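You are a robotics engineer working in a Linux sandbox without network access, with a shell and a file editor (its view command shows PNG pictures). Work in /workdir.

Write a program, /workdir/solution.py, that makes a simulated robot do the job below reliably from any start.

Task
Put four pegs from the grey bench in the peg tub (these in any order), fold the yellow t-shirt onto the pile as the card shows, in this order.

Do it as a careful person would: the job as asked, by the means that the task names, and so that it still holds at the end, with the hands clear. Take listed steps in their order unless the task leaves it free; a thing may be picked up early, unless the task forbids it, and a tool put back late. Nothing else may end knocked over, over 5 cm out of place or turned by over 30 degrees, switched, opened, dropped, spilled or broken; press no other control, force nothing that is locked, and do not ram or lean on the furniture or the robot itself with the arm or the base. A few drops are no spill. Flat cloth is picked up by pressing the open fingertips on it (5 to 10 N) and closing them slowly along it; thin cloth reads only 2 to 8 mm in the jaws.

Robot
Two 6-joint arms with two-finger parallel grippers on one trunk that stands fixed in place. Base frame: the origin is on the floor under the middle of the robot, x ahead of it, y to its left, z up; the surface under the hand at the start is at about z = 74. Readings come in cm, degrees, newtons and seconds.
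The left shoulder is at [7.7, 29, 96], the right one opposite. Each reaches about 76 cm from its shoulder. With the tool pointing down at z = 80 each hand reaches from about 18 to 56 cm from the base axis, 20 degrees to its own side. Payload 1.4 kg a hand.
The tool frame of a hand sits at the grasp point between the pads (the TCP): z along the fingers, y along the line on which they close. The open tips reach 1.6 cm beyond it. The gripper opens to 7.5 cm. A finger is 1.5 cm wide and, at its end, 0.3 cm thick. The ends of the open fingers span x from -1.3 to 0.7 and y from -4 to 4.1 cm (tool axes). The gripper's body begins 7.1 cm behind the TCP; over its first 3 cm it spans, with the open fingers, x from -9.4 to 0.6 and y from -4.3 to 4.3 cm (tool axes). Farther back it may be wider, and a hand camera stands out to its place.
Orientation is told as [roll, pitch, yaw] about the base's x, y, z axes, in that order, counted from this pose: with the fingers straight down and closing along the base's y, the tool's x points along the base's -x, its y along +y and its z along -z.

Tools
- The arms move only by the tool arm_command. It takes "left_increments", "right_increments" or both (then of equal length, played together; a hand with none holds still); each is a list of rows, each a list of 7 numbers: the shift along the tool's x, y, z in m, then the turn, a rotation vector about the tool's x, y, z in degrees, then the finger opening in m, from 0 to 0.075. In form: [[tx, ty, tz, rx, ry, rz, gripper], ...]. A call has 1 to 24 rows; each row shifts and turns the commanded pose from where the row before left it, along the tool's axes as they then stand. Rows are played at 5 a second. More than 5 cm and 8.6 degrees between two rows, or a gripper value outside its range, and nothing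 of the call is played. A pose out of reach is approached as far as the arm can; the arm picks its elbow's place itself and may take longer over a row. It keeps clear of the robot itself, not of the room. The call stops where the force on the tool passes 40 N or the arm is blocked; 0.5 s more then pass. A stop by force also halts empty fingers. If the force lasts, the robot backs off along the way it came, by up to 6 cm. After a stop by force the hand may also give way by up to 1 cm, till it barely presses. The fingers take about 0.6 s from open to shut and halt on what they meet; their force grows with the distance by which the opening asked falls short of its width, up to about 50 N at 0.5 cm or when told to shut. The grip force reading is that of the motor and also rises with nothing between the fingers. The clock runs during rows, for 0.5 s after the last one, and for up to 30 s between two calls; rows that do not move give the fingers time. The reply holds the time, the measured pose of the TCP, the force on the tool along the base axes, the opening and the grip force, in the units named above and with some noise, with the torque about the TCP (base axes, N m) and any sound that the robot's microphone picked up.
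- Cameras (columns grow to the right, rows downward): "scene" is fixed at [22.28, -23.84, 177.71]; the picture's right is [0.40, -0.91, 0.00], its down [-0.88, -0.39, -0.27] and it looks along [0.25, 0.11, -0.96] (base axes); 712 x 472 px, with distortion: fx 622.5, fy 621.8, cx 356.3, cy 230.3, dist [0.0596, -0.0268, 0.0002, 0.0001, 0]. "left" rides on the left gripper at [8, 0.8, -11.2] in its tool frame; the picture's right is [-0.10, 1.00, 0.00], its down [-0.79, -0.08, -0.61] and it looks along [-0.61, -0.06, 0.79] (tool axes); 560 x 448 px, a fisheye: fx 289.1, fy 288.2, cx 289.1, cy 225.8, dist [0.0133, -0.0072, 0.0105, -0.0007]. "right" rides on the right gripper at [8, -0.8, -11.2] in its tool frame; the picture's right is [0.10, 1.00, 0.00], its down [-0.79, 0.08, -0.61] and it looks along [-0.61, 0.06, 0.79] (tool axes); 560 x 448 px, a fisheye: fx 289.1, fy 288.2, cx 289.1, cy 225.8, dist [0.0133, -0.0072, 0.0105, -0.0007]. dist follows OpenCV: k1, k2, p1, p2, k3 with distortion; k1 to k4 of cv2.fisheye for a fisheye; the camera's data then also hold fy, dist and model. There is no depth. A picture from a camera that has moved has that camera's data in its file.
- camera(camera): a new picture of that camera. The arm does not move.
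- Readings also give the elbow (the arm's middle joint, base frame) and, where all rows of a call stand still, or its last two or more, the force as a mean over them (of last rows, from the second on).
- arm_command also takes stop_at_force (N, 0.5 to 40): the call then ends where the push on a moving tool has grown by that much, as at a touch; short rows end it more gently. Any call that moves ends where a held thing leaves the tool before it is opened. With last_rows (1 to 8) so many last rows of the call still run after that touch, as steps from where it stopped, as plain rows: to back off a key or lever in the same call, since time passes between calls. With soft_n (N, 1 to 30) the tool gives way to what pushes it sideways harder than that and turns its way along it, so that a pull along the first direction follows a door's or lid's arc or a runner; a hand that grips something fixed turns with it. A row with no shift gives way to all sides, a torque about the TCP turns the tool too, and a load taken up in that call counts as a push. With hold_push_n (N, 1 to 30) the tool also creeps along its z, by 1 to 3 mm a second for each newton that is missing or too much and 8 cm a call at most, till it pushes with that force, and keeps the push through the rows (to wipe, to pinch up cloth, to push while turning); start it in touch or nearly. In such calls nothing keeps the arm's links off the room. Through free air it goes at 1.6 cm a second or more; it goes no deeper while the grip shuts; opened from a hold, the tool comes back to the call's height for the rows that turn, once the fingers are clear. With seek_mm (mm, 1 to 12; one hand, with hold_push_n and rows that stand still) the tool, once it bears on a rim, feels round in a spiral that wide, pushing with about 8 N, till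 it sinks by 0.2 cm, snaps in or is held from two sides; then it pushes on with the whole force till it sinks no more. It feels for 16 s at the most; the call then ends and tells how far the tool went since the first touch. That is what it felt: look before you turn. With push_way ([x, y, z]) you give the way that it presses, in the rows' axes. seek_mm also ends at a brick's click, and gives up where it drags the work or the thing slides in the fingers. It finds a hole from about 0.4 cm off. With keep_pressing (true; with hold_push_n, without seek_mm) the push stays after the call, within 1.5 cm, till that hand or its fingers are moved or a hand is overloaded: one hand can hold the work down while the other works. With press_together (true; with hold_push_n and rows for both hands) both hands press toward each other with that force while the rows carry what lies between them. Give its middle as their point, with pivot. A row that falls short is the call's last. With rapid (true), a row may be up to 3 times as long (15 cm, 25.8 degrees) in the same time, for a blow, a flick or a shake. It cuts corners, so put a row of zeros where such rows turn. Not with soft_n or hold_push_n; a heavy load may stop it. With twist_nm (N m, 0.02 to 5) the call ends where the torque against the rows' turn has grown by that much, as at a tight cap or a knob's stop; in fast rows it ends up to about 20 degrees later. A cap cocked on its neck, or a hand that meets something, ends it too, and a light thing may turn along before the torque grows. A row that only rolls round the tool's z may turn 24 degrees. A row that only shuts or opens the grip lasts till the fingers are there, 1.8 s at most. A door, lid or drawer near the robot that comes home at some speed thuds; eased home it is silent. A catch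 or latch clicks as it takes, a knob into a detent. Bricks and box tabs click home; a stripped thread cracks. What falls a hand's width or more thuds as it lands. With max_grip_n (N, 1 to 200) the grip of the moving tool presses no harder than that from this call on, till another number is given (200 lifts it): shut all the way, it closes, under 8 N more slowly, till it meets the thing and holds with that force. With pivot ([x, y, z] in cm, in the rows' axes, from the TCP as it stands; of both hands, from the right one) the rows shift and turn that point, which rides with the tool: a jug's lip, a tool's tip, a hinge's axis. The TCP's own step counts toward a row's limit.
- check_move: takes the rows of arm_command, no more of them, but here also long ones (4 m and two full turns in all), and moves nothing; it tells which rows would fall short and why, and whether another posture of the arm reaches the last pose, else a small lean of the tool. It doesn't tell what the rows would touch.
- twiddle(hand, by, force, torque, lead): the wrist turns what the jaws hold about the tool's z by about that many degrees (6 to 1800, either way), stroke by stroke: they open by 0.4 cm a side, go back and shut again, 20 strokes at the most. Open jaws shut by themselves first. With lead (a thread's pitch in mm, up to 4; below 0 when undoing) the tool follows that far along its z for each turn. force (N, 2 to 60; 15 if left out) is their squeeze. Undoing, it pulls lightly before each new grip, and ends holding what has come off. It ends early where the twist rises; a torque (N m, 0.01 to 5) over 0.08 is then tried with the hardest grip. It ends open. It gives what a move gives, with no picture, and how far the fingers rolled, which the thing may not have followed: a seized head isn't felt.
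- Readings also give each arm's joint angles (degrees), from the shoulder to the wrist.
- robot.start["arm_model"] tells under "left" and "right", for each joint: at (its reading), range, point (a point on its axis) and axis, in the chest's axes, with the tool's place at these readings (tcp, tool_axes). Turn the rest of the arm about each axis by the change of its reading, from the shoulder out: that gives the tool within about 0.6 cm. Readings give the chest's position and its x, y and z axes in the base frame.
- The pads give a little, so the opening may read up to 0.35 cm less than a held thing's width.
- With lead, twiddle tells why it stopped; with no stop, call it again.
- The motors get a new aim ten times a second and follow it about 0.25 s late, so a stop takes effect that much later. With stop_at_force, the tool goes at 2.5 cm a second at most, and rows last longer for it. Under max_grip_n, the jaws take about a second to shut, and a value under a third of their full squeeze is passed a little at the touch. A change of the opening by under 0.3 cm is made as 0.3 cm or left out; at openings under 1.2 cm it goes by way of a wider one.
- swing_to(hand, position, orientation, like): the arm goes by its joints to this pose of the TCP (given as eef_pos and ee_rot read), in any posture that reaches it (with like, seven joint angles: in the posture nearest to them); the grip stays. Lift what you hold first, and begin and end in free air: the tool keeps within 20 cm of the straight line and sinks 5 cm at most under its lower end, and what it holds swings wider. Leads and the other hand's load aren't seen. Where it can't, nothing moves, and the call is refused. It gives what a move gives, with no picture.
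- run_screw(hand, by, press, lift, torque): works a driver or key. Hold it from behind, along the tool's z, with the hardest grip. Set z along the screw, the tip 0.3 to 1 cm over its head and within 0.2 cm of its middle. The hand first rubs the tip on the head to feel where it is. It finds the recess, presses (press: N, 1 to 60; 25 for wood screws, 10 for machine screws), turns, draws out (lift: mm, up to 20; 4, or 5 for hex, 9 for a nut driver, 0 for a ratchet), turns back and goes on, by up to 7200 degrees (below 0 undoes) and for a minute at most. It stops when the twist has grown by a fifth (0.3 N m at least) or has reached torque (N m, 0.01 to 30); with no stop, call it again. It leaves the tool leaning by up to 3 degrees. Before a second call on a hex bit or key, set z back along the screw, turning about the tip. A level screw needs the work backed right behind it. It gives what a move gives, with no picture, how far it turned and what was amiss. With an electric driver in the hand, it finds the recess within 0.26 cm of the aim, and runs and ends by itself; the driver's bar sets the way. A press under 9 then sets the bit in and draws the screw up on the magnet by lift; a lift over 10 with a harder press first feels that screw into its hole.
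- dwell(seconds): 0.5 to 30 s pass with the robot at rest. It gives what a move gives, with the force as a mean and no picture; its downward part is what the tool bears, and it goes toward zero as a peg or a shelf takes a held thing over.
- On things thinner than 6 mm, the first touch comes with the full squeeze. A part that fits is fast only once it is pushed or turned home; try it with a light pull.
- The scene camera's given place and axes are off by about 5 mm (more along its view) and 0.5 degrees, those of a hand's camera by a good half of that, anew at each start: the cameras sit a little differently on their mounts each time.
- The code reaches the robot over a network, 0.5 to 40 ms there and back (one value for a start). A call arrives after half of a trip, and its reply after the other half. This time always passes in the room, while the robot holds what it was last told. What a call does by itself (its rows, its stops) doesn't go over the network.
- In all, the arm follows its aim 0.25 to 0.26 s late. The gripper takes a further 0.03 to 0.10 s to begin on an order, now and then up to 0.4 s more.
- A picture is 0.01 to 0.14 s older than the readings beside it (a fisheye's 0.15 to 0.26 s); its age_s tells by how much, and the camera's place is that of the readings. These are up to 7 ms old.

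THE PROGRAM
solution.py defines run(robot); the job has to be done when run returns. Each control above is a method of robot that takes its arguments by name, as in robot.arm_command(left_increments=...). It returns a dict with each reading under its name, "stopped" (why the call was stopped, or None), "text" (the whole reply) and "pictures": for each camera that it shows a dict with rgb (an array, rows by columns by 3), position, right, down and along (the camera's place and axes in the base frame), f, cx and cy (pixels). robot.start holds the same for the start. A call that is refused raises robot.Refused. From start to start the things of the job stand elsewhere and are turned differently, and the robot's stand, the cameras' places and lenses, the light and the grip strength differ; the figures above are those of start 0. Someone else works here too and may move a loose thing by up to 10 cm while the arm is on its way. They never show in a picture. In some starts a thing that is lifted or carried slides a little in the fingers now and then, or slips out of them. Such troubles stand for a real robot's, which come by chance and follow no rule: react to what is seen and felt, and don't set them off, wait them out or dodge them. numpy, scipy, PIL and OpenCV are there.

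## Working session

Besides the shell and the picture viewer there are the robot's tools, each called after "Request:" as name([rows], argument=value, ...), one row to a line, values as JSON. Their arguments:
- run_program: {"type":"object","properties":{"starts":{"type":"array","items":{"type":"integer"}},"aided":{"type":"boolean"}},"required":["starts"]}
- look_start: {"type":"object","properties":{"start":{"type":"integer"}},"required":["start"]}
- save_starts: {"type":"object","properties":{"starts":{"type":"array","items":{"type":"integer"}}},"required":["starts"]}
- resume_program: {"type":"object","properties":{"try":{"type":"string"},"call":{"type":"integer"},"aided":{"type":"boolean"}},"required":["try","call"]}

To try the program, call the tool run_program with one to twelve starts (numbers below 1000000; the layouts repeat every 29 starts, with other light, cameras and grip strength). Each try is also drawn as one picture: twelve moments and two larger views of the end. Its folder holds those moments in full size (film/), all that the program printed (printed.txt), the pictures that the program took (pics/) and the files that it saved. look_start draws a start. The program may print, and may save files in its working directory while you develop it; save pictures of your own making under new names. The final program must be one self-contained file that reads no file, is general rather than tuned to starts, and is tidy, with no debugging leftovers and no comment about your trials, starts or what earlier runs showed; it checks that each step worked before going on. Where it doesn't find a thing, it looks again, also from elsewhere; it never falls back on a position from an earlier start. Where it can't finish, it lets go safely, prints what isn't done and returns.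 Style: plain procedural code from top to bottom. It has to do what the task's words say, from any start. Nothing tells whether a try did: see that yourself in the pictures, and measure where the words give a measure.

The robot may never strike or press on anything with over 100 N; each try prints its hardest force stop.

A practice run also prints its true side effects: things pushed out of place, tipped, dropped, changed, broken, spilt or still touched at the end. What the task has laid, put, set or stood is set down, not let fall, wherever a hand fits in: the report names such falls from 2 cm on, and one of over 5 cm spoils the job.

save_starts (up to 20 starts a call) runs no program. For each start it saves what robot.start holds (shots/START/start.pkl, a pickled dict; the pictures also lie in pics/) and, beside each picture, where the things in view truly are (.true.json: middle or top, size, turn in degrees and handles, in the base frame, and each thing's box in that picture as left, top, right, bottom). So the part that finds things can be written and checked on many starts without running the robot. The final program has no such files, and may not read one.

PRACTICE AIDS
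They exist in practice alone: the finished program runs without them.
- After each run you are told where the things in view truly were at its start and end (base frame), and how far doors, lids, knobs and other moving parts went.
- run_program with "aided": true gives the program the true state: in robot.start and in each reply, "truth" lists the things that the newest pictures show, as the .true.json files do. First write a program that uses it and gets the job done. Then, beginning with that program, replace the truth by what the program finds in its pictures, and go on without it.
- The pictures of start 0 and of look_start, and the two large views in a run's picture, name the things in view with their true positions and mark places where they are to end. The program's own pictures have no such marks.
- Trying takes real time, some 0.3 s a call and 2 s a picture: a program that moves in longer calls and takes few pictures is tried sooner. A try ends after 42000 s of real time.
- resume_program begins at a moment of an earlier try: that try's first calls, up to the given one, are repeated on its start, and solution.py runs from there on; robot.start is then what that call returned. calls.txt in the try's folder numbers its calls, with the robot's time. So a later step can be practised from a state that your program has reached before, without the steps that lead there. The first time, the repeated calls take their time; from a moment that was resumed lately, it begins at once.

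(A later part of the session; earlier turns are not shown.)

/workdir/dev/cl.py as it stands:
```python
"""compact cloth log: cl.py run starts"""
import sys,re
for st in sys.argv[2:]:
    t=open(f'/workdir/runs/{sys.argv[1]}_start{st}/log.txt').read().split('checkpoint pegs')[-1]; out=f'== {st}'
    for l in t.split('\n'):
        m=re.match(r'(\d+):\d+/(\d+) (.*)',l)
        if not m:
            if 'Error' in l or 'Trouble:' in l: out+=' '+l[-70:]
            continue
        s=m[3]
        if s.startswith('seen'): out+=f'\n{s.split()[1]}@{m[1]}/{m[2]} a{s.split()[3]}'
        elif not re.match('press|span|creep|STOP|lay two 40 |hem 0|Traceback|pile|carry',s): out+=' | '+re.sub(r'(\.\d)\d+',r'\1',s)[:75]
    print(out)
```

Request:
run_program(starts=[145,147,150,152,155,156,157,159,164,165,169,173], aided=true)

```text
start 145: the program ran to its end; ended at 948 s after 601 calls; force stops 0; side effects: wash tee is still touched; picture: runs/034_start145/film.png
truly, at the start (base frame, cm): peg middle [39.5, -3.7, 74.8], turned -45.0 degrees; peg tub middle [59.6, 7.1, 76.3], turned 25.0 degrees; peg middle [34.8, 4.5, 74.8], turned -1.0 degrees; peg middle [43.5, 14.0, 74.8], turned 28.0 degrees; peg middle [33.0, 10.7, 74.8], turned 17.0 degrees; yellow t-shirt middle [53.1, -33.8, 76.2], its own corners (two of the hem, then the upper outer ends) [[49.2, -37.7, 74.3], [53.3, -33.1, 74.2], [58.3, -38.5, 74.1], [45.1, -24.5, 74.2]], the middle of its top edge [56.2, -29.0, 74.2], 22% lying open
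truly, at the end (base frame, cm): peg tub middle [64.7, 26.7, 76.3], turned 19.0 degrees; peg middle [63.8, 26.0, 75.2], turned -29.0 degrees; peg middle [65.3, 28.3, 76.8], turned -25.0 degrees; peg middle [64.8, 26.1, 76.8], turned -30.0 degrees; yellow t-shirt middle [62.5, -5.0, 89.2], its own corners (two of the hem, then the upper outer ends) [[66.2, -18.4, 110.9], [65.3, 9.2, 110.9], [67.0, 12.5, 76.6], [68.4, -18.2, 77.2]], the middle of its top edge [55.6, -5.3, 74.3], 22% lying open; folding card middle [81.1, -25.4, 87.3], turned -76.0 degrees

start 147: the program ran to its end; ended at 667 s after 511 calls; force stops 0; side effects: peg was let fall 3 cm into its place; picture: runs/034_start147/film.png
truly, at the start (base frame, cm): peg middle [31.3, -7.6, 74.8], turned 25.0 degrees; peg tub middle [55.0, 8.1, 76.3], turned -20.0 degrees; peg middle [31.5, 12.8, 74.8], turned 35.0 degrees; peg middle [31.4, 0.2, 74.8], turned 31.0 degrees; peg middle [41.6, 7.3, 74.8], turned -37.0 degrees; yellow t-shirt middle [50.2, -29.7, 76.2], its own corners (two of the hem, then the upper outer ends) [[46.2, -33.6, 74.3], [50.4, -29.0, 74.2], [55.3, -34.5, 74.1], [42.3, -20.3, 74.2]], the middle of its top edge [53.4, -24.9, 74.2], 22% lying open
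truly, at the end (base frame, cm): peg middle [55.6, 8.2, 75.2], turned 159.0 degrees; peg tub middle [55.0, 8.2, 76.3], turned -20.0 degrees; peg middle [54.4, 6.9, 75.2], turned 159.0 degrees; peg middle [55.7, 9.9, 75.2], turned -20.0 degrees; peg middle [54.8, 7.3, 76.8], turned -25.0 degrees; yellow t-shirt middle [50.2, -29.7, 76.2], its own corners (two of the hem, then the upper outer ends) [[46.2, -33.6, 74.3], [50.4, -29.0, 74.2], [55.3, -34.5, 74.1], [42.3, -20.3, 74.2]], the middle of its top edge [53.4, -24.9, 74.2], 22% lying open
Stopped, as not all four pegs are in the tub. Not done: put the pegs in the tub; fold the shirt; lay the shirt on the pile; put the pile and the tub back.

start 150: the program ran to its end; ended at 1159 s after 739 calls; force stops 0; side effects: wash tee is still touched; picture: runs/034_start150/film.png
truly, at the start (base frame, cm): peg middle [44.8, 17.2, 74.8], turned -28.0 degrees; peg tub middle [67.0, 2.3, 76.3], turned 35.0 degrees; peg middle [50.0, 2.7, 74.8], turned 16.0 degrees; peg middle [38.4, 0.0, 74.8], turned -18.0 degrees; peg middle [53.2, 9.8, 74.8], turned -45.0 degrees; yellow t-shirt middle [65.0, -27.7, 76.2], its own corners (two of the hem, then the upper outer ends) [[60.9, -31.5, 74.3], [65.2, -27.0, 74.2], [70.0, -32.6, 74.1], [57.2, -18.2, 74.2]], the middle of its top edge [68.2, -22.9, 74.2], 22% lying open
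truly, at the end (base frame, cm): peg middle [65.8, 28.8, 75.2], turned -14.0 degrees; peg tub middle [66.0, 28.8, 76.3], turned 44.0 degrees; peg middle [65.7, 27.2, 75.2], turned -14.0 degrees; peg middle [66.5, 30.6, 75.2], turned -18.0 degrees; peg middle [65.6, 27.1, 76.8], turned -12.0 degrees; yellow t-shirt middle [41.0, -3.0, 75.3], its own corners (two of the hem, then the upper outer ends) [[34.5, -29.5, 75.8], [41.1, -7.2, 74.2], [40.3, 17.1, 75.8], [59.5, -8.1, 74.3]], the middle of its top edge [38.2, 2.1, 74.2], 36% lying open; folded green t-shirt middle [49.6, -58.7, 77.1], turned -105.0 degrees; folded blue t-shirt middle [49.1, -59.5, 75.0], turned -108.0 degrees

start 152: the program ran to its end; ended at 1002 s after 635 calls; force stops 0; side effects: wash tee is still touched; picture: runs/034_start152/film.png
truly, at the start (base frame, cm): peg middle [22.8, 22.7, 74.8], turned -19.0 degrees; peg tub middle [44.8, 29.1, 76.3], turned 68.0 degrees; peg middle [25.2, 32.9, 74.8], turned -24.0 degrees; peg middle [36.8, 10.8, 74.8], turned -26.0 degrees; peg middle [34.8, 3.7, 74.8], turned -36.0 degrees; yellow t-shirt middle [43.6, -10.4, 76.2], its own corners (two of the hem, then the upper outer ends) [[39.9, -14.5, 74.3], [43.7, -9.7, 74.2], [49.0, -14.7, 74.1], [34.9, -1.6, 74.2]], the middle of its top edge [46.4, -5.3, 74.2], 22% lying open; folded green t-shirt middle [34.1, -40.8, 77.1], turned -90.0 degrees
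truly, at the end (base frame, cm): peg middle [67.0, 43.4, 75.2], turned -38.0 degrees; peg tub middle [65.8, 42.5, 76.3], turned 63.0 degrees; peg middle [65.6, 41.2, 75.2], turned -25.0 degrees; peg middle [65.0, 43.1, 76.5], turned -31.0 degrees; peg middle [64.4, 40.5, 76.7], turned -30.0 degrees; yellow t-shirt middle [17.6, 26.2, 100.6], its own corners (two of the hem, then the upper outer ends) [[26.0, 34.4, 122.9], [15.7, 13.9, 121.2], [13.8, 9.5, 88.9], [22.9, 38.3, 88.1]], the middle of its top edge [16.7, 26.7, 81.4], 18% lying open

start 155: the program ran to its end; ended at 976 s after 621 calls; force stops 0; side effects: wash tee is still touched; picture: runs/034_start155/film.png
truly, at the start (base frame, cm): peg middle [30.8, 7.2, 74.8], turned 9.0 degrees; peg tub middle [38.5, 17.3, 76.3], turned -110.0 degrees; peg middle [36.6, -6.5, 74.8], turned 145.0 degrees; peg middle [43.9, 3.1, 74.8], turned 51.0 degrees; peg middle [22.6, 19.2, 74.8], turned 5.0 degrees; yellow t-shirt middle [44.4, -28.5, 76.2], its own corners (two of the hem, then the upper outer ends) [[38.9, -29.8, 74.3], [44.9, -28.1, 74.2], [46.3, -35.3, 74.1], [42.4, -16.4, 74.2]], the middle of its top edge [49.6, -26.1, 74.2], 22% lying open; folding card middle [68.9, -14.3, 87.3], turned -90.0 degrees
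truly, at the end (base frame, cm): peg middle [66.4, 33.9, 75.2], turned 134.0 degrees; peg tub middle [65.6, 32.8, 76.3], turned -114.0 degrees; peg middle [64.4, 31.8, 75.2], turned -32.0 degrees; peg middle [66.6, 34.2, 76.8], turned 136.0 degrees; peg middle [64.2, 31.7, 76.8], turned -35.0 degrees; yellow t-shirt middle [36.0, 9.5, 75.4], its own corners (two of the hem, then the upper outer ends) [[34.3, 17.7, 74.2], [37.7, 26.5, 74.4], [36.0, 4.4, 74.1], [25.0, -5.8, 75.2]], the middle of its top edge [40.1, -0.6, 74.3], 43% lying open; folding card middle [68.9, -14.3, 87.3], turned -90.0 degrees

start 156: the program ran to its end; ended at 1150 s after 719 calls; force stops 0; side effects: wash tee is still touched; picture: runs/034_start156/film.png
truly, at the start (base frame, cm): peg middle [41.4, 30.3, 74.8], turned 116.0 degrees; peg tub middle [55.1, 12.9, 76.3], turned -51.0 degrees; peg middle [40.6, 16.5, 74.8], turned -74.0 degrees; peg middle [27.8, 32.5, 74.8], turned -42.0 degrees; peg middle [30.6, 18.5, 74.8], turned 24.0 degrees; yellow t-shirt middle [43.6, -5.8, 76.2], its own corners (two of the hem, then the upper outer ends) [[39.0, -9.0, 74.3], [43.9, -5.1, 74.2], [47.9, -11.3, 74.1], [37.1, 4.7, 74.2]], the middle of its top edge [47.4, -1.5, 74.2], 22% lying open
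truly, at the end (base frame, cm): peg tub middle [55.2, 46.6, 76.3], turned -58.0 degrees; peg middle [55.1, 45.4, 75.2], turned -33.0 degrees; peg middle [56.0, 46.6, 76.8], turned 148.0 degrees; peg middle [53.9, 45.0, 76.8], turned -45.0 degrees; yellow t-shirt middle [33.3, -9.0, 74.9], its own corners (two of the hem, then the upper outer ends) [[43.2, -25.4, 74.6], [51.8, 3.2, 74.6], [28.8, 12.5, 74.2], [25.2, -23.1, 75.3]], the middle of its top edge [34.1, -9.8, 75.4], 51% lying open; folded green t-shirt middle [46.4, -47.1, 77.1], turned -60.0 degrees; folded blue t-shirt middle [46.6, -48.2, 75.0], turned -63.0 degrees

start 157: the program ran to its end; ended at 1391 s after 857 calls; force stops 1, the hardest at 40 N; side effects: wash tee is still touched; picture: runs/034_start157/film.png
truly, at the start (base frame, cm): peg middle [41.0, -2.9, 74.8], turned 29.0 degrees; peg tub middle [68.2, 3.5, 76.3], turned -162.0 degrees; peg middle [46.5, -10.3, 74.8], turned 172.0 degrees; peg middle [42.1, 7.0, 74.8], turned 8.0 degrees; peg middle [45.5, 14.6, 74.8], turned -25.0 degrees; yellow t-shirt middle [53.2, -33.0, 76.2], its own corners (two of the hem, then the upper outer ends) [[47.9, -34.6, 74.3], [53.7, -32.4, 74.2], [55.7, -39.5, 74.1], [50.3, -21.0, 74.2]], the middle of its top edge [58.2, -30.0, 74.2], 22% lying open
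truly, at the end (base frame, cm): peg middle [66.7, 34.2, 75.2], turned -28.0 degrees; peg tub middle [66.6, 32.9, 76.3], turned -157.0 degrees; peg middle [65.9, 31.7, 75.2], turned -19.0 degrees; peg middle [66.6, 34.2, 76.8], turned 154.0 degrees; peg middle [66.4, 31.4, 76.8], turned -20.0 degrees; yellow t-shirt middle [65.0, -9.2, 97.1], its own corners (two of the hem, then the upper outer ends) [[62.6, 9.8, 82.7], [65.8, 11.2, 109.4], [68.9, -19.3, 105.0], [65.7, -19.1, 74.8]], the middle of its top edge [65.2, -23.7, 99.1], 15% lying open; folding card middle [89.1, -23.6, 87.3], turned -88.0 degrees

start 159: the program ran to its end; ended at 1133 s after 729 calls; force stops 0; side effects: wash pile was pushed out of place; wash tee is still touched; picture: runs/034_start159/film.png
truly, at the start (base frame, cm): peg middle [31.4, 6.5, 74.8], turned 8.0 degrees; peg tub middle [63.2, 17.6, 76.3], turned 102.0 degrees; peg middle [28.4, 24.5, 74.8], turned -6.0 degrees; peg middle [39.8, 14.8, 74.8], turned 27.0 degrees; peg middle [51.0, 5.5, 74.8], turned 142.0 degrees; yellow t-shirt middle [44.6, -19.5, 76.2], its own corners (two of the hem, then the upper outer ends) [[39.7, -22.2, 74.3], [44.9, -18.9, 74.2], [48.3, -25.4, 74.1], [39.3, -8.4, 74.2]], the middle of its top edge [48.9, -15.7, 74.2], 22% lying open
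truly, at the end (base frame, cm): peg middle [66.6, 38.5, 75.2], turned -10.0 degrees; peg tub middle [66.3, 36.6, 76.3], turned 93.0 degrees; peg middle [66.7, 35.5, 75.2], turned 175.0 degrees; peg middle [66.8, 38.8, 76.8], turned 170.0 degrees; peg middle [66.6, 36.4, 76.8], turned 2.0 degrees; yellow t-shirt middle [38.9, 7.5, 75.4], its own corners (two of the hem, then the upper outer ends) [[31.1, 7.4, 74.7], [35.7, 1.6, 75.3], [35.9, 2.8, 75.1], [40.8, 10.0, 75.6]], the middle of its top edge [27.9, 7.0, 74.2], 24% lying open; folded green t-shirt middle [46.1, -26.0, 77.1], turned -97.0 degrees; folded blue t-shirt middle [45.8, -28.0, 75.0], turned -99.0 degrees

start 164: the program ran to its end; ended at 1207 s after 748 calls; force stops 0; side effects: wash tee is still touched; picture: runs/034_start164/film.png
truly, at the start (base frame, cm): peg middle [51.3, 19.7, 74.8], turned 132.0 degrees; peg tub middle [49.3, 1.1, 76.3], turned -68.0 degrees; peg middle [38.6, 23.5, 74.8], turned -15.0 degrees; peg middle [32.8, 15.8, 74.8], turned 25.0 degrees; peg middle [35.0, 7.7, 74.8], turned -34.0 degrees; yellow t-shirt middle [49.5, -28.5, 76.2], its own corners (two of the hem, then the upper outer ends) [[44.1, -29.8, 74.3], [50.0, -28.0, 74.2], [51.6, -35.1, 74.1], [47.3, -16.3, 74.2]], the middle of its top edge [54.6, -25.8, 74.2], 22% lying open
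truly, at the end (base frame, cm): peg middle [60.9, 33.7, 75.2], turned 9.0 degrees; peg tub middle [61.2, 31.8, 76.3], turned -79.0 degrees; peg middle [60.5, 29.9, 75.2], turned -20.0 degrees; peg middle [62.3, 31.8, 76.3], turned 149.0 degrees; peg middle [59.6, 30.4, 76.8], turned -51.0 degrees; yellow t-shirt middle [33.9, -0.2, 74.5], its own corners (two of the hem, then the upper outer ends) [[50.9, -17.9, 74.2], [53.7, 13.9, 74.2], [27.9, 23.8, 75.0], [29.2, -22.5, 74.2]], the middle of its top edge [34.5, 0.4, 74.6], 66% lying open; folded green t-shirt middle [46.0, -63.1, 77.1], turned -105.0 degrees; folded blue t-shirt middle [45.6, -63.9, 75.0], turned -108.0 degrees

start 165: the program ran to its end; ended at 1081 s after 668 calls; force stops 0; side effects: wash tee is still touched; picture: runs/034_start165/film.png
truly, at the start (base frame, cm): peg middle [57.8, 30.7, 74.8], turned -178.0 degrees; peg tub middle [56.0, 3.4, 76.3], turned 109.0 degrees; peg middle [43.1, 12.1, 74.8], turned 37.0 degrees; peg middle [53.1, 20.9, 74.8], turned 1.0 degrees; peg middle [37.9, 29.7, 74.8], turned -8.0 degrees; yellow t-shirt middle [53.2, -20.7, 76.2], its own corners (two of the hem, then the upper outer ends) [[47.8, -21.8, 74.3], [53.8, -20.3, 74.2], [55.0, -27.5, 74.1], [51.6, -8.5, 74.2]], the middle of its top edge [58.5, -18.4, 74.2], 22% lying open
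truly, at the end (base frame, cm): peg middle [62.8, 43.5, 75.2], turned -40.0 degrees; peg tub middle [61.5, 41.8, 76.3], turned 98.0 degrees; peg middle [61.9, 42.0, 75.2], turned -41.0 degrees; peg middle [63.3, 43.5, 76.8], turned 137.0 degrees; peg middle [60.2, 40.7, 75.2], turned -42.0 degrees; yellow t-shirt middle [41.4, -7.2, 75.3], its own corners (two of the hem, then the upper outer ends) [[58.5, 7.8, 74.9], [48.1, -20.8, 75.2], [37.3, -28.1, 74.7], [35.5, 14.3, 74.5]], the middle of its top edge [37.4, -8.4, 74.6], 46% lying open; folding card middle [82.8, -21.7, 87.3], turned -96.0 degrees

start 169: the program ran to its end; ended at 1081 s after 651 calls; force stops 0; side effects: none; picture: runs/034_start169/film.png
truly, at the start (base frame, cm): peg middle [44.4, 16.3, 74.8], turned -101.0 degrees; peg tub middle [56.3, 18.5, 76.3], turned -30.0 degrees; peg middle [40.5, 26.0, 74.8], turned -2.0 degrees; peg middle [42.6, 7.0, 74.8], turned -13.0 degrees; peg middle [37.3, 13.4, 74.8], turned -8.0 degrees; yellow t-shirt middle [56.8, -26.3, 76.2], its own corners (two of the hem, then the upper outer ends) [[52.1, -29.3, 74.3], [57.1, -25.7, 74.2], [60.9, -32.0, 74.1], [50.9, -15.5, 74.2]], the middle of its top edge [60.9, -22.2, 74.2], 22% lying open
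truly, at the end (base frame, cm): peg middle [61.3, 39.7, 75.2], turned 161.0 degrees; peg tub middle [60.9, 38.0, 76.3], turned -26.0 degrees; peg middle [60.3, 36.4, 75.2], turned -18.0 degrees; peg middle [60.1, 38.4, 76.2], turned -19.0 degrees; peg middle [59.9, 36.4, 76.8], turned -19.0 degrees; yellow t-shirt middle [48.1, -1.3, 74.6], its own corners (two of the hem, then the upper outer ends) [[69.8, 13.6, 74.2], [67.3, -5.3, 75.9], [37.8, -20.1, 74.6], [34.9, 18.1, 75.0]], the middle of its top edge [28.6, -3.7, 74.2], 75% lying open

start 173: the program ran to its end; ended at 1106 s after 690 calls; force stops 0; side effects: wash pile is still touched; wash tee is still touched; picture: runs/034_start173/film.png
truly, at the start (base frame, cm): peg middle [54.3, 23.5, 74.8], turned -125.0 degrees; peg tub middle [54.6, 43.3, 76.3], turned -12.0 degrees; peg middle [40.1, 18.8, 74.8], turned 12.0 degrees; peg middle [40.4, 44.7, 74.8], turned -2.0 degrees; peg middle [37.6, 33.5, 74.8], turned 20.0 degrees; yellow t-shirt middle [57.5, 1.4, 76.2], its own corners (two of the hem, then the upper outer ends) [[52.1, 0.0, 74.3], [58.0, 2.0, 74.2], [59.7, -5.2, 74.1], [55.1, 13.5, 74.1]], the middle of its top edge [62.6, 4.1, 74.2], 22% lying open; folded green t-shirt middle [48.8, -29.2, 77.1], turned -94.0 degrees; folded blue t-shirt middle [48.6, -30.5, 75.0], turned -97.0 degrees
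truly, at the end (base frame, cm): peg middle [54.2, 44.9, 75.2], turned 16.0 degrees; peg tub middle [54.6, 43.3, 76.3], turned -12.0 degrees; peg middle [55.2, 42.6, 75.2], turned 15.0 degrees; peg middle [54.5, 45.2, 76.8], turned -166.0 degrees; peg middle [55.3, 42.6, 76.8], turned 15.0 degrees; yellow t-shirt middle [48.5, -29.7, 79.4], its own corners (two of the hem, then the upper outer ends) [[54.5, -28.1, 78.6], [53.1, -33.9, 79.0], [56.2, -33.7, 78.0], [55.1, -30.5, 78.7]], the middle of its top edge [61.0, -28.6, 76.7], 31% lying open; folded green t-shirt middle [48.8, -29.2, 76.9], turned -94.0 degrees; folded blue t-shirt middle [48.6, -30.4, 75.0], turned -97.0 degrees
```

```bash
cd /workdir; python3 dev/cl.py 034 145 150 152 155 156 157 | cut -c1-330
```

```text
== 145
1@222/394 a313 | strip right [42.2,8.8] -90.0 68.0 -7.3 | shifts [0.0,-0.2,0.0] | shut 0.3
2@238/596 a409 | strip right [42.2,8.8] -90.0 68.0 -7.3 | shifts [0.2,-0.5,0.0] | shut 0.4
3@254/831 a545 | pair [[42.7,10.0],[38.0,-37.0]] False | lay two 42.7 [31.8,-3.2] 0.0 33.0 -7.9 | shifts [0.5,0.2,0.0] [0.2,-0.5,0.0] | shut 0.4 0.3 | taut 44.6 False | lay two 44.6 [31.8,-3.2] 0.0 33.0 -7.9
4@291/1102 a1022 | hem 3.0 | face up True 179.0 False | strip right [47.0,5.0] -90.0 68.0 -7.4 | shifts [0.2,-0.2,0.0] | shut 0.7 | strip left [40.5,-20.0] 90.0 52.0 -2.7 | shifts [0.0,0.0,0.0] | shut 0.4
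5@326/1415 a522 | pair [[47.7,20.6],[44.0,-23.1]] False | shifts [0.0,0.2,0.0] [0.0,0.0,0.0] | shut 0.3 0.6 | taut 44.2 False | lay two 44.2 [31.8,-3.2] 0.0 33.0 -7.9
6@363/1736 a789 | hem 1 | pair [[58.1,2.7],[31.5,-27.4]] False | shifts [0.2,0.0,0.0] [0.0,0.0,0.0] | shut 0.4 0.7 | taut 37.6 False | lay two 37.6 [31.8,-3.2] 0.0 33.0 -7.9
7@396/2212 a542 | hem 1 | pair [[54.7,4.2],[34.0,-22.4]] False | shifts [0.8,-0.2,0.0] [-0.2,0.0,0.0] | shut 0.4 0.8 | taut 38.1 False | lay two 38.1 [31.8,-3.2] 0.0 33.0 -7.9
8@423/2786 a150 | hem 1 | strip right [42.2,8.8] -90.0 68.0 -7.3 | shifts [0.0,0.0,0.0] | shut 0.4
9@436/3114 a557 | strip right [42.2,8.8] -90.0 68.0 -7.3 | shifts [0.5,-0.8,0.0] | shut 0.1 | trouble stopped in row 5 (right hand): the held thing left the tool; the co
10@458/3225 a517 | strip right [42.2,8.8] -90.0 68.0 -7.3 | shifts [0.2,0.8,0.0] | shut 0.6
11@476/3579 a446 | strip right [42.2,8.8] -90.0 68.0 -7.3 | shifts [0.0,0.0,0.0] | shut 0.6
12@489/4060 a468 | pair [[44.5,11.7],[41.5,-34.1]] False | lay two 41.4 [31.8,-3.2] 0.0 33.0 -7.9 | shifts [-0.5,-0.8,0.0] [0.2,-0.2,0.0] | shut 0.7 0.5 | taut 41.1 False | lay two 41.1 [31.8,-3.2] 0.0 33.0 -7.9
13@524/4608 a847 | hem 1 | pair [[31.5,18.5],[59.4,-11.7]] False | shifts [0.0,0.0,0.0] [1.0,-0.2,0.0] | shut 0.7 0.3 | taut 36.6 False | lay two 36.6 [31.8,-3.2] 0.0 33.0 -7.9
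14@560/5058 a578 | hem 1 | pair [[30.4,14.0],[54.7,-9.2]] False | shifts [0.0,0.0,0.0] [1.0,-0.5,0.0] | shut 0.5 0.3 | taut 37.3 False | lay two 37.3 [31.8,-3.2] 0.0 33.0 -7.9
15@586/5385 a346 | hem 1 | pair [[45.0,0.2],[31.5,-22.7]] False | shifts [1.0,-0.2,0.0] [0.2,-0.2,0.0] | shut 0.2 0.4 | taut 29.5 True     if time.time() - T0 > LIMIT: raise TimeoutError TimeoutError
== 150
1@220/400 a319 | strip right [47.0,6.2] -75.0 68.0 -6.8 | shifts [0.0,0.2,0.0] | shut 0.5
2@240/681 a433 | strip right [47.0,6.2] -75.0 68.0 -6.8 | shifts [0.0,-0.2,0.0] | shut 0.4
3@266/959 a581 | pair [[46.2,5.8],[62.2,-32.9]] False | shifts [-0.2,0.2,0.0] [0.2,-0.8,0.0] | shut 0.6 0.4 | taut 44.0 False | lay two 44.0 [35.0,-7.2] 0.0 33.0 -2.4
4@299/1280 a1085 | hem 2.4 | face up True 186.5 False | strip right [42.2,7.0] -70.0 68.0 -6.5 | shifts [0.0,-0.2,0.0] | shut 0.3
5@323/1468 a562 | pair [[38.2,6.0],[64.7,-32.2]] False | lay two 41.4 [34.0,0.0] -5.0 33.0 -2.0 | shifts [0.0,0.0,0.0] [0.0,-0.2,0.0] | shut 0.3 0.2 | taut 50.1 False | lay two 50.1 [35.0,-7.2] 0.0 33.0 -2.4
6@361/1714 a948 | hem 1 | pair [[32.8,17.9],[62.9,-19.9]] False | lay two 43.3 [35.0,-7.2] 0.0 33.0 -2.4 | shifts [0.0,0.0,0.0] [0.0,-0.2,0.0] | shut 0.3 0.3 | taut 45.3 False | lay two 45.3 [35.0,-7.2] 0.0 33.0 -2.4
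7@393/1950 a910 | hem 1 | pair [[60.5,6.2],[63.7,-20.2]] True | shifts [0.2,0.5,0.0] [0.2,-0.5,0.0] | shut 0.3 0.3 | taut 28.7 True
8@434/2326 a1206 | flat [] 0 | checkpoint flat | flap right 1 2.5 13.7 7.2 12.4 0 26.1 | shifts [-0.2,-0.2,0.0] | shut 0.2
9@463/2440 a981 | edges [[-15.0,-14.8,-14.5,-14.5,-16.2,-18.0,-6.8],[6.0,6.8,7.8,8.0,17.2,14. | flap right 1 28.0 16.4 8.8 13.2 45 8.0 | shifts [-0.2,-0.2,0.0] | shut 0.4
10@486/2544 a909 | edges [[-15.8,-15.5,-15.2,-15.2,-16.8,-18.5,-9.5],[5.0,6.2,7.2,7.8,8.0,8.0, | flap left -1 2.5 15.6 7.2 13.0 0 26.1 | shifts [0.2,0.2,0.0] | shut 0.2
11@508/2648 a749 | edges [[-8.0,-8.0,-10.0,-13.5,-17.2,-14.8,-3.5],[6.0,6.5,7.0,7.2,7.8,7.2,6. | first 7.8 | flap left -1 28.0 18.0 9.3 13.6 45 9.3 | shifts [0.2,0.2,0.0] | shut 0.5
12@532/2824 a639 | edges [[-8.0,-8.2,-9.0,-9.0,-9.2,-9.5,-4.5],[6.0,6.5,7.0,7.2,7.5,7.2,6.5]] | checkpoint sides | hem fold [-5.8,5.9] [[71.1,7.9],[70.1,-3.9]] 0.0 False False | trouble the hem fold is out of reach
13@549/2840 a637 | strip right [47.0,6.2] -75.0 68.0 -6.8 | shifts [0.0,0.0,0.0] | shut 0.6
14@578/3186 a534 | pair [[50.5,7.4],[65.2,-34.4]] False | shifts [0.0,0.0,0.0] [0.2,0.0,0.0] | shut 0.4 0.3 | taut 45.1 False | lay two 45.1 [35.0,-7.2] 0.0 33.0 -2.4
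15@612/3640 a631 | hem 1 | pair [[33.4,14.7],[56.9,-11.7]] False | shifts [0.0,0.0,0.0] [0.0,0.0,0.0] | shut 0.8 0.3 | taut 36.3 False | lay two 36.3 [34.0,0.0] -5.0 33.0 -1.9
16@649/4299 a741 | hem 1 | pair [[35.7,20.2],[60.2,-12.2]] False | shifts [-0.2,0.0,0.0] [0.5,-0.5,0.0] | shut 0.4 0.4 | taut 44.7 False | lay two 44.7 [35.0,-7.2] 0.0 33.0 -2.4
17@681/4845 a401 | hem 1 | pair [[35.7,15.5],[51.7,-7.8]] False | shifts [0.2,0.0,0.0] [0.2,0.0,0.0] | shut 0.4 0.3 | taut 34.0 False | lay two 34.0 [34.0,0.0] -5.0 33.0 -1.8 | resync right [-1.7,-1.6,-0.2]
18@719/5276 a650 | hem 1 | pair [[35.6,14.0],[58.4,-15.0]] False | shifts [0.0,0.0,0.0] [0.5,-0.2,0.0] | shut 0.6 0.2 | taut 46.9 False | lay two 46.9 [35.0,-7.2] 0.0 33.0 -2.4     if time.time() - T0 > LIMIT: raise TimeoutError TimeoutError
== 152
1@210/377 a312 | strip left [27.5,41.0] -80.0 68.0 -6.8 | shifts [-0.2,-0.2,0.0] | shut 0.5
2@229/688 a441 | strip left [27.5,41.0] -80.0 68.0 -6.8 | shifts [0.0,0.2,0.0] | shut 0.3
3@248/879 a675 | pair [[28.0,43.7],[45.9,-2.7]] False | lay two 45.5 [24.5,20.8] 0.0 39.0 -5.7 | shifts [0.0,0.2,0.0] [0.0,0.0,0.0] | shut 0.6 0.3 | taut 50.6 False | lay two 50.6 [24.5,20.8] 0.0 39.0 -4.4
4@276/1176 a858 | hem 1 | pair [[17.1,43.6],[47.9,9.5]] False | lay two 40.3 [23.0,24.5] -5.0 39.0 -5.1 | shifts [-0.2,-0.2,0.0] [0.0,-0.2,0.0] | shut 0.4 0.3 | taut 40.0 False | lay two 40.0 [23.0,24.5] -5.0 39.0 -5.1
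5@304/1493 a893 | hem 2.4 | face up False 80.7 False | pair [[51.1,35.5],[48.7,6.6]] True | shifts [0.0,0.2,0.0] [0.2,0.0,0.0] | shut 0.2 0.4 | taut 27.7 True
6@343/1803 a1121 | flat [[6.0,14.0],[8.0,14.0],[39.0,6.0],[20.0,-14.0],[22.0,-14.0],[39.0,-6.0 | strip right [28.5,21.0] -65.0 68.0 -6.4 | shifts [0.0,0.0,0.0] | shut 0.5
7@371/1999 a552 | pair [[28.0,22.2],[55.4,-11.7]] False | shifts [0.0,0.0,0.0] [-0.2,-0.2,0.0] | shut 0.5 0.2 | taut 45.3 False | lay two 45.3 [24.5,20.8] 0.0 39.0 -5.7
8@399/2431 a751 | hem 1 | pair [[22.0,43.5],[49.6,16.3]] False | shifts [0.0,0.2,0.0] [-0.5,-0.2,0.0] | shut 0.8 0.4 | taut 38.9 False | lay two 38.9 [23.0,24.5] -5.0 39.0 -5.2
9@426/2851 a859 | hem 1 | pair [[48.7,39.7],[49.1,14.0]] True | shifts [0.0,0.0,0.0] [-0.5,0.0,0.0] | shut 0.6 0.6 | taut 29.4 True
10@462/3306 a1260 | flat [[39.0,6.0],[34.0,-14.0]] 0 | known pair [0, 1] [[42.0,32.0],[23.4,-2.0]] | shifts [0.0,0.2,0.0] [0.0,-0.2,0.0] | shut 0.7 0.3 | taut 46.7 False | lay two 46.7 [24.5,20.8] 0.0 39.0 -5.7 | resync left [-1.0,-0.4,-2.2]
11@491/3888 a1011 | hem 2.0 | face up False 181.8 True | shifts [0.0,0.5,0.0] [-0.8,0.2,0.0] | shut 0.3 0.5 | taut 29.3 True
12@530/4361 a1131 | flat [[30.0,12.0],[32.0,12.0],[26.0,14.0],[28.0,14.0],[30.0,14.0],[32.0,14. | known pair [0, 1] [[38.5,35.1],[34.0,5.3]] | shifts [0.2,0.5,0.0] [0.0,0.0,0.0] | shut 0.6 0.7 | taut 38.4 False | lay two 38.4 [23.0,24.5] -5.0 39.0 -5.3
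13@559/4847 a860 | hem 2.5 | face up False 165.4 True | shifts [0.0,0.2,0.0] [-0.2,-0.2,0.0] | shut 0.3 0.2 | taut 31.3 True
14@597/5147 a1194 | flat [[30.0,14.0],[32.0,14.0],[34.0,14.0],[32.0,16.3]] 0 | known pair [0, 1] [[41.4,34.3],[34.2,5.7]] | shifts [0.0,0.2,0.0] [0.2,0.0,0.0] | shut 0.6 0.7 | taut 38.3 False | lay two 38.3 [23.0,24.5] -5.0 39.0 -5.3
15@624/5544 a896 | hem 2.2 | face up False 169.0 True | shifts [0.0,0.2,0.0] [-0.2,0.0,0.0] | shut 0.3 0.2     if time.time() - T0 > LIMIT: raise TimeoutError TimeoutError
== 155
1@210/390 a305 | strip right [34.2,15.8] -90.0 68.0 -7.3 | shifts [-0.2,0.0,0.0] | shut 0.4
2@223/622 a442 | strip right [34.2,15.8] -90.0 68.0 -7.3 | shifts [0.0,0.0,0.0] | shut 0.5
3@243/829 a559 | pair [[36.0,17.6],[28.2,-32.1]] False | lay two 45.9 [22.8,-2.5] 0.0 33.0 -6.9 | shifts [0.2,0.0,0.0] [0.0,-0.2,0.0] | shut 0.4 0.3 | taut 48.5 False | lay two 48.5 [22.8,-2.5] 0.0 33.0 -6.9
4@276/1068 a847 | hem 1 | pair [[21.7,22.3],[48.6,-12.0]] False | lay two 40.3 [22.8,-2.5] 0.0 33.0 -6.7 | shifts [0.0,0.0,0.0] [0.0,-0.2,0.0] | shut 0.4 0.3 | taut 45.8 False | lay two 45.8 [22.8,-2.5] 0.0 33.0 -6.9
5@314/1333 a999 | hem 2.7 | face up False 185.7 True | shifts [0.0,-0.2,0.0] [0.2,-0.2,0.0] | shut 0.2 0.3 | taut 31.1 True
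6@353/1558 a1219 | flat [[38.5,0.0],[39.0,6.0],[38.5,-0.0]] 0 | strip right [35.8,16.5] -90.0 68.0 -7.4 | shifts [-0.2,-0.2,0.0] | shut 0.6 | strip left [30.8,-21.2] 70.0 60.0 -5.8 | shifts [0.0,0.0,0.0] | shut 0.6
7@385/1905 a427 | pair [[49.5,15.7],[33.5,-23.5]] False | shifts [0.2,-0.5,0.0] [-0.2,0.2,0.0] | shut 0.3 0.6 | taut 40.4 False | lay two 40.4 [22.8,-2.5] 0.0 33.0 -6.7
8@414/2427 a438 | hem 1 | pair [[22.7,17.8],[41.6,-2.0]] False | shifts [0.0,0.0,0.0] [0.5,-0.2,0.0] | shut 0.4 0.6 | taut 30.8 False | lay two 30.8 [23.2,15.5] -5.0 36.0 -7.4
9@445/2816 a1038 | hem 1 | pair [[22.7,32.5],[53.4,3.3]] False | shifts [0.2,-0.2,0.0] [0.0,0.0,0.0] | shut 0.2 0.5 | taut 41.8 False | lay two 41.8 [22.8,-2.5] 0.0 33.0 -6.7
10@478/3256 a469 | hem 1 | pair [[40.3,3.5],[24.0,-24.8]] False | shifts [0.5,-0.2,0.0] [0.0,0.5,0.0] | shut 0.2 0.8 | taut 33.8 False | lay two 33.8 [23.2,15.5] -5.0 36.0 -7.2
11@506/4081 a583 | hem 1 | pair [[47.8,18.8],[20.5,-3.8]] False | shifts [0.0,0.0,0.0] [-0.2,1.0,0.0] | shut 0.3 0.4 | taut 38.9 False | lay two 38.9 [22.8,-2.5] 0.0 33.0 -6.9
12@534/4614 a303 | hem 1 | strip right [34.2,15.8] -90.0 68.0 -7.3 | shifts [0.0,-0.2,0.0] | shut 0.4
13@551/4842 a447 | strip right [34.2,15.8] -90.0 68.0 -7.3 | shifts [0.0,0.0,0.0] | shut 0.2
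14@568/5038 a544 | pair [[33.5,17.9],[45.7,-20.5]] False | shifts [-0.2,-0.5,0.0] [-0.2,-0.2,0.0] | shut 0.3 0.4 | taut 41.0 False | lay two 41.0 [22.8,-2.5] 0.0 33.0 -6.7
15@593/5284 a640 | hem 1 | strip left [35.5,33.2] -90.0 60.0 -6.4 | shifts [0.0,-0.5,0.0] | shut 0.3
16@613/5422 a629 | strip right [34.2,15.8] -90.0 68.0 -7.3 | shifts [0.0,1.0,0.0] | shut 0.7     if time.time() - T0 > LIMIT: raise TimeoutError TimeoutError
== 156
1@210/389 a299 | strip right [33.2,20.2] -60.0 68.0 -6.2 | shifts [-0.5,0.0,0.0] | shut 0.5
2@237/663 a510 | strip right [33.2,20.2] -60.0 68.0 -6.2 | shifts [0.5,-0.2,0.0] | shut 0.3
3@267/875 a576 | pair [[34.5,21.6],[41.6,-25.9]] False | lay two 44.1 [25.8,-4.0] 0.0 39.0 -11.7 | shifts [-0.2,0.2,0.0] [-0.2,-0.2,0.0] | shut 0.6 0.3 | taut 49.5 False | lay two 49.5 [25.8,-4.0] 0.0 39.0 -11.7
4@304/1200 a952 | hem 1 | pair [[54.4,8.7],[23.5,-28.1]] False | lay two 43.5 [25.8,-4.0] 0.0 39.0 -11.7 | shifts [0.0,0.0,0.0] [-0.2,0.0,0.0] | shut 0.3 0.3 | taut 45.4 False | lay two 45.4 [25.8,-4.0] 0.0 39.0 -11.7
5@340/1466 a930 | hem 2.7 | face up False 182.5 True | shifts [0.2,0.0,0.0] [0.2,-0.2,0.0] | shut 0.3 0.4 | taut 29.3 True
6@379/1816 a1318 | flat [] 0 | strip right [31.0,13.2] -90.0 68.0 -6.4 | shifts [0.0,0.0,0.0] | shut 0.7 | strip left [38.8,-17.8] 90.0 68.0 -7.0 | shifts [-0.5,-0.5,0.0] | shut 0.6
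7@409/2316 a513 | pair [[45.3,22.9],[37.8,-21.4]] False | lay two 40.5 [25.2,-5.5] 0.0 39.0 -11.7 | shifts [-0.2,-0.2,0.0] [-0.2,0.0,0.0] | shut 0.5 0.7 | taut 42.6 False | lay two 42.6 [25.8,-4.0] 0.0 39.0 -11.7
8@442/2743 a575 | hem 1 | pair [[51.2,0.2],[25.3,-25.5]] False | shifts [0.0,0.0,0.0] [0.0,0.0,0.0] | shut 0.3 0.4 | taut 40.1 False | lay two 40.1 [25.2,-5.5] 0.0 39.0 -11.7
9@475/3327 a724 | hem 1.3 | face up False 167.6 True | shifts [0.2,0.0,0.0] [0.2,-0.2,0.0] | shut 0.3 0.4 | taut 30.9 True
10@510/3961 a1295 | flat [] 0 | checkpoint flat | flap right 1 2.5 15.5 7.2 12.8 0 15.6 | resync right [1.1,-2.5,1.0] | shifts [-0.2,-0.2,0.0] | shut 0.3
11@538/4103 a1089 | edges [[-13.5,-14.2,-15.0,-14.8,-17.2,-18.0,-11.2],[6.5,7.0,8.8,11.2,16.0,1 | flap right 1 31.5 18.2 8.8 14.9 45 0.4 | shifts [-0.2,0.0,0.0] | shut 0.4
12@565/4295 a974 | edges [[-14.0,-15.0,-15.5,-15.5,-16.2,-18.2,-13.2],[5.5,6.2,7.5,8.5,9.5,9.2 | flap left -1 2.5 14.2 7.2 12.4 0 39.6 | shifts [-0.2,0.0,0.0] | shut 0.2
13@586/4474 a860 | edges [[-9.0,-10.2,-11.2,-12.2,-16.0,-17.0,-11.0],[5.2,6.8,7.5,9.0,9.2,9.2, | first 9.2 | flap right -1 30.0 17.6 8.4 14.7 45 6.7 | shifts [-0.5,-1.0,0.0] | shut 0.3
14@609/4642 a653 | edges [[-5.2,-5.2,-6.8,-7.2,-7.5,-8.2,-8.8],[5.2,6.8,7.8,9.0,9.5,9.8,10.8]] | checkpoint sides | hem fold [-6.1,4.9] [[64.8,-5.2],[63.1,-16.1]] 0.0 True True | resync left [-0.4,1.8,-0.7] | shifts [1.5,-0.5,0.0] [-0.5,-1.0,0.0] | shut 0.0 0.0 | shut 0.0 0.2 | shut 0.0 0.2 | trouble the cloth could not be pinch
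15@644/4882 a670 | strip left [40.2,-16.5] 90.0 68.0 -7.0 | shifts [-0.2,0.0,0.0] | shut 0.3
16@671/5123 a760 | pair [[47.2,29.2],[43.7,-17.7]] False | lay two 42.6 [25.2,-5.5] 0.0 39.0 -11.7 | shifts [0.0,0.2,0.0] [-0.5,0.0,0.0] | shut 0.2 0.3 | taut 48.1 False | lay two 48.1 [25.2,-5.5] 0.0 39.0 -11.7
17@704/5374 a703 | hem 1 | pair [[48.9,3.2],[24.8,-28.4]] False | shifts [0.0,-0.2,0.0] [0.0,0.0,0.0] | shut 0.3 0.7 | taut 38.0 False | lay two 38.0 [25.2,-5.5] 0.0 39.0 -11.7     if time.time() - T0 > LIMIT: raise TimeoutError TimeoutError
== 157
1@275/459 a298 | strip right [38.5,11.8] -90.0 68.0 -7.1 | shifts [0.0,0.0,0.0] | shut 0.2
2@288/622 a389 | strip right [38.5,11.8] -90.0 68.0 -7.1 | shifts [0.2,-0.2,0.0] | shut 0.3
3@305/794 a469 | pair [[39.0,13.2],[44.2,-35.2]] False | lay two 44.3 [30.8,-3.8] 0.0 33.0 -9.2 | shifts [0.2,0.2,0.0] [0.0,-0.2,0.0] | shut 0.4 0.3 | taut 47.0 False | lay two 47.0 [30.8,-3.8] 0.0 33.0 -9.2
4@342/1091 a807 | hem 1 | pair [[30.8,20.7],[54.4,-14.4]] False | shifts [0.0,0.0,0.0] [0.0,0.0,0.0] | shut 0.5 0.4 | taut 43.1 False | lay two 43.1 [30.8,-3.8] 0.0 33.0 -9.2
5@381/1433 a911 | hem 3.0 | face up False 184.8 True | shifts [0.2,0.2,0.0] [0.5,-0.2,0.0] | shut 0.3 0.2 | taut 30.3 True
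6@422/1713 a1285 | flat [] 0 | strip right [39.5,13.8] -90.0 68.0 -7.2 | shifts [0.5,0.0,0.0] | shut 0.4
7@453/1970 a505 | pair [[37.9,16.2],[50.2,-25.5]] False | shifts [0.0,0.0,0.0] [0.0,-0.2,0.0] | shut 0.5 0.2 | taut 45.3 False | lay two 45.3 [30.8,-3.8] 0.0 33.0 -9.2
8@490/2367 a999 | hem 1 | pair [[27.5,18.4],[59.6,-15.7]] False | lay two 42.3 [30.8,-3.8] 0.0 33.0 -9.2 | shifts [0.2,-0.2,0.0] [0.5,0.0,0.0] | shut 0.4 0.3 | taut 44.2 False | lay two 44.2 [30.8,-3.8] 0.0 33.0 -9.2
9@528/2663 a931 | hem 1.8 | face up False 178.4 True | shifts [0.5,0.2,0.0] [0.2,-0.2,0.0] | shut 0.3 0.5 | taut 26.7 True
10@569/3103 a1326 | flat [] 0 | checkpoint flat | flap right 1 2.5 14.9 7.2 12.4 0 21.5 | shifts [0.2,0.0,0.0] | shut 0.4
11@597/3315 a1109 | edges [[-14.5,-14.5,-14.5,-14.5,-19.0,-20.2,-11.2],[6.0,6.8,8.5,10.8,21.5,1 | flap right 1 26.0 20.5 8.8 19.6 45 7.5 | shifts [0.2,0.0,0.0] | shut 0.2
12@627/3443 a988 | edges [[-15.8,-15.2,-15.5,-15.2,-17.0,-20.8,-14.2],[5.2,6.2,6.8,7.2,9.2,9.8 | flap left -1 2.5 15.2 7.2 12.4 0 26.3 | shifts [0.2,0.0,0.0] | shut 0.3
13@652/3626 a782 | edges [[-7.5,-7.0,-8.0,-10.5,-19.2,-16.8,-10.2],[5.2,6.0,6.5,7.0,9.0,9.0,10 | first 9.0 | flap left -1 27.0 19.9 8.6 18.8 45 15.4 | shifts [0.8,0.0,0.0] | shut 0.4
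14@676/3915 a643 | edges [[-7.5,-7.0,-8.2,-8.5,-8.2,-8.2,-9.2],[5.5,6.2,6.5,7.2,9.0,9.2,10.0]] | checkpoint sides | hem fold [-5.0,6.0] [[67.7,5.3],[68.0,-5.7]] 0.0 False False | trouble the hem fold is out of reach
15@700/3952 a647 | strip left [41.5,31.8] -95.0 60.0 -6.1 | shifts [0.0,-0.8,0.0] | shut 0.2
16@722/4171 a600 | strip right [38.5,11.8] -90.0 68.0 -7.1 | shifts [0.2,0.0,0.0] | shut 0.2
17@740/4409 a531 | pair [[41.6,13.0],[45.2,-32.9]] False | lay two 42.8 [30.8,-3.8] 0.0 33.0 -9.2 | shifts [0.2,-0.5,0.0] [0.0,-0.2,0.0] | shut 0.6 0.3 | taut 48.4 False | lay two 48.4 [30.8,-3.8] 0.0 33.0 -9.2
18@771/4788 a486 | hem 1 | pair [[45.8,0.0],[31.7,-28.4]] False | shifts [0.2,0.0,0.0] [0.0,-0.2,0.0] | shut 0.3 0.5 | taut 35.4 False | lay two 35.4 [30.8,-3.8] 0.0 33.0 -9.2
19@808/5125 a1150 | hem 1 | pair [[28.6,14.5],[59.4,-15.5]] False | shifts [0.2,-0.2,0.0] [0.5,0.0,0.0] | shut 0.6 0.6 | taut 43.7 False | lay two 43.7 [30.8,-3.8] 0.0 33.0 -9.2
20@843/5408 a615 | hem 1 | pair [[50.1,3.5],[30.0,-26.7]] False | shifts [0.2,0.0,0.0] [0.2,0.0,0.0] | shut 0.2 0.6 | taut 34.3 False | lay two 34.3 [30.8,-3.8] 0.0 33.0 -9.2     if time.time() - T0 > LIMIT: raise TimeoutError TimeoutError
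```

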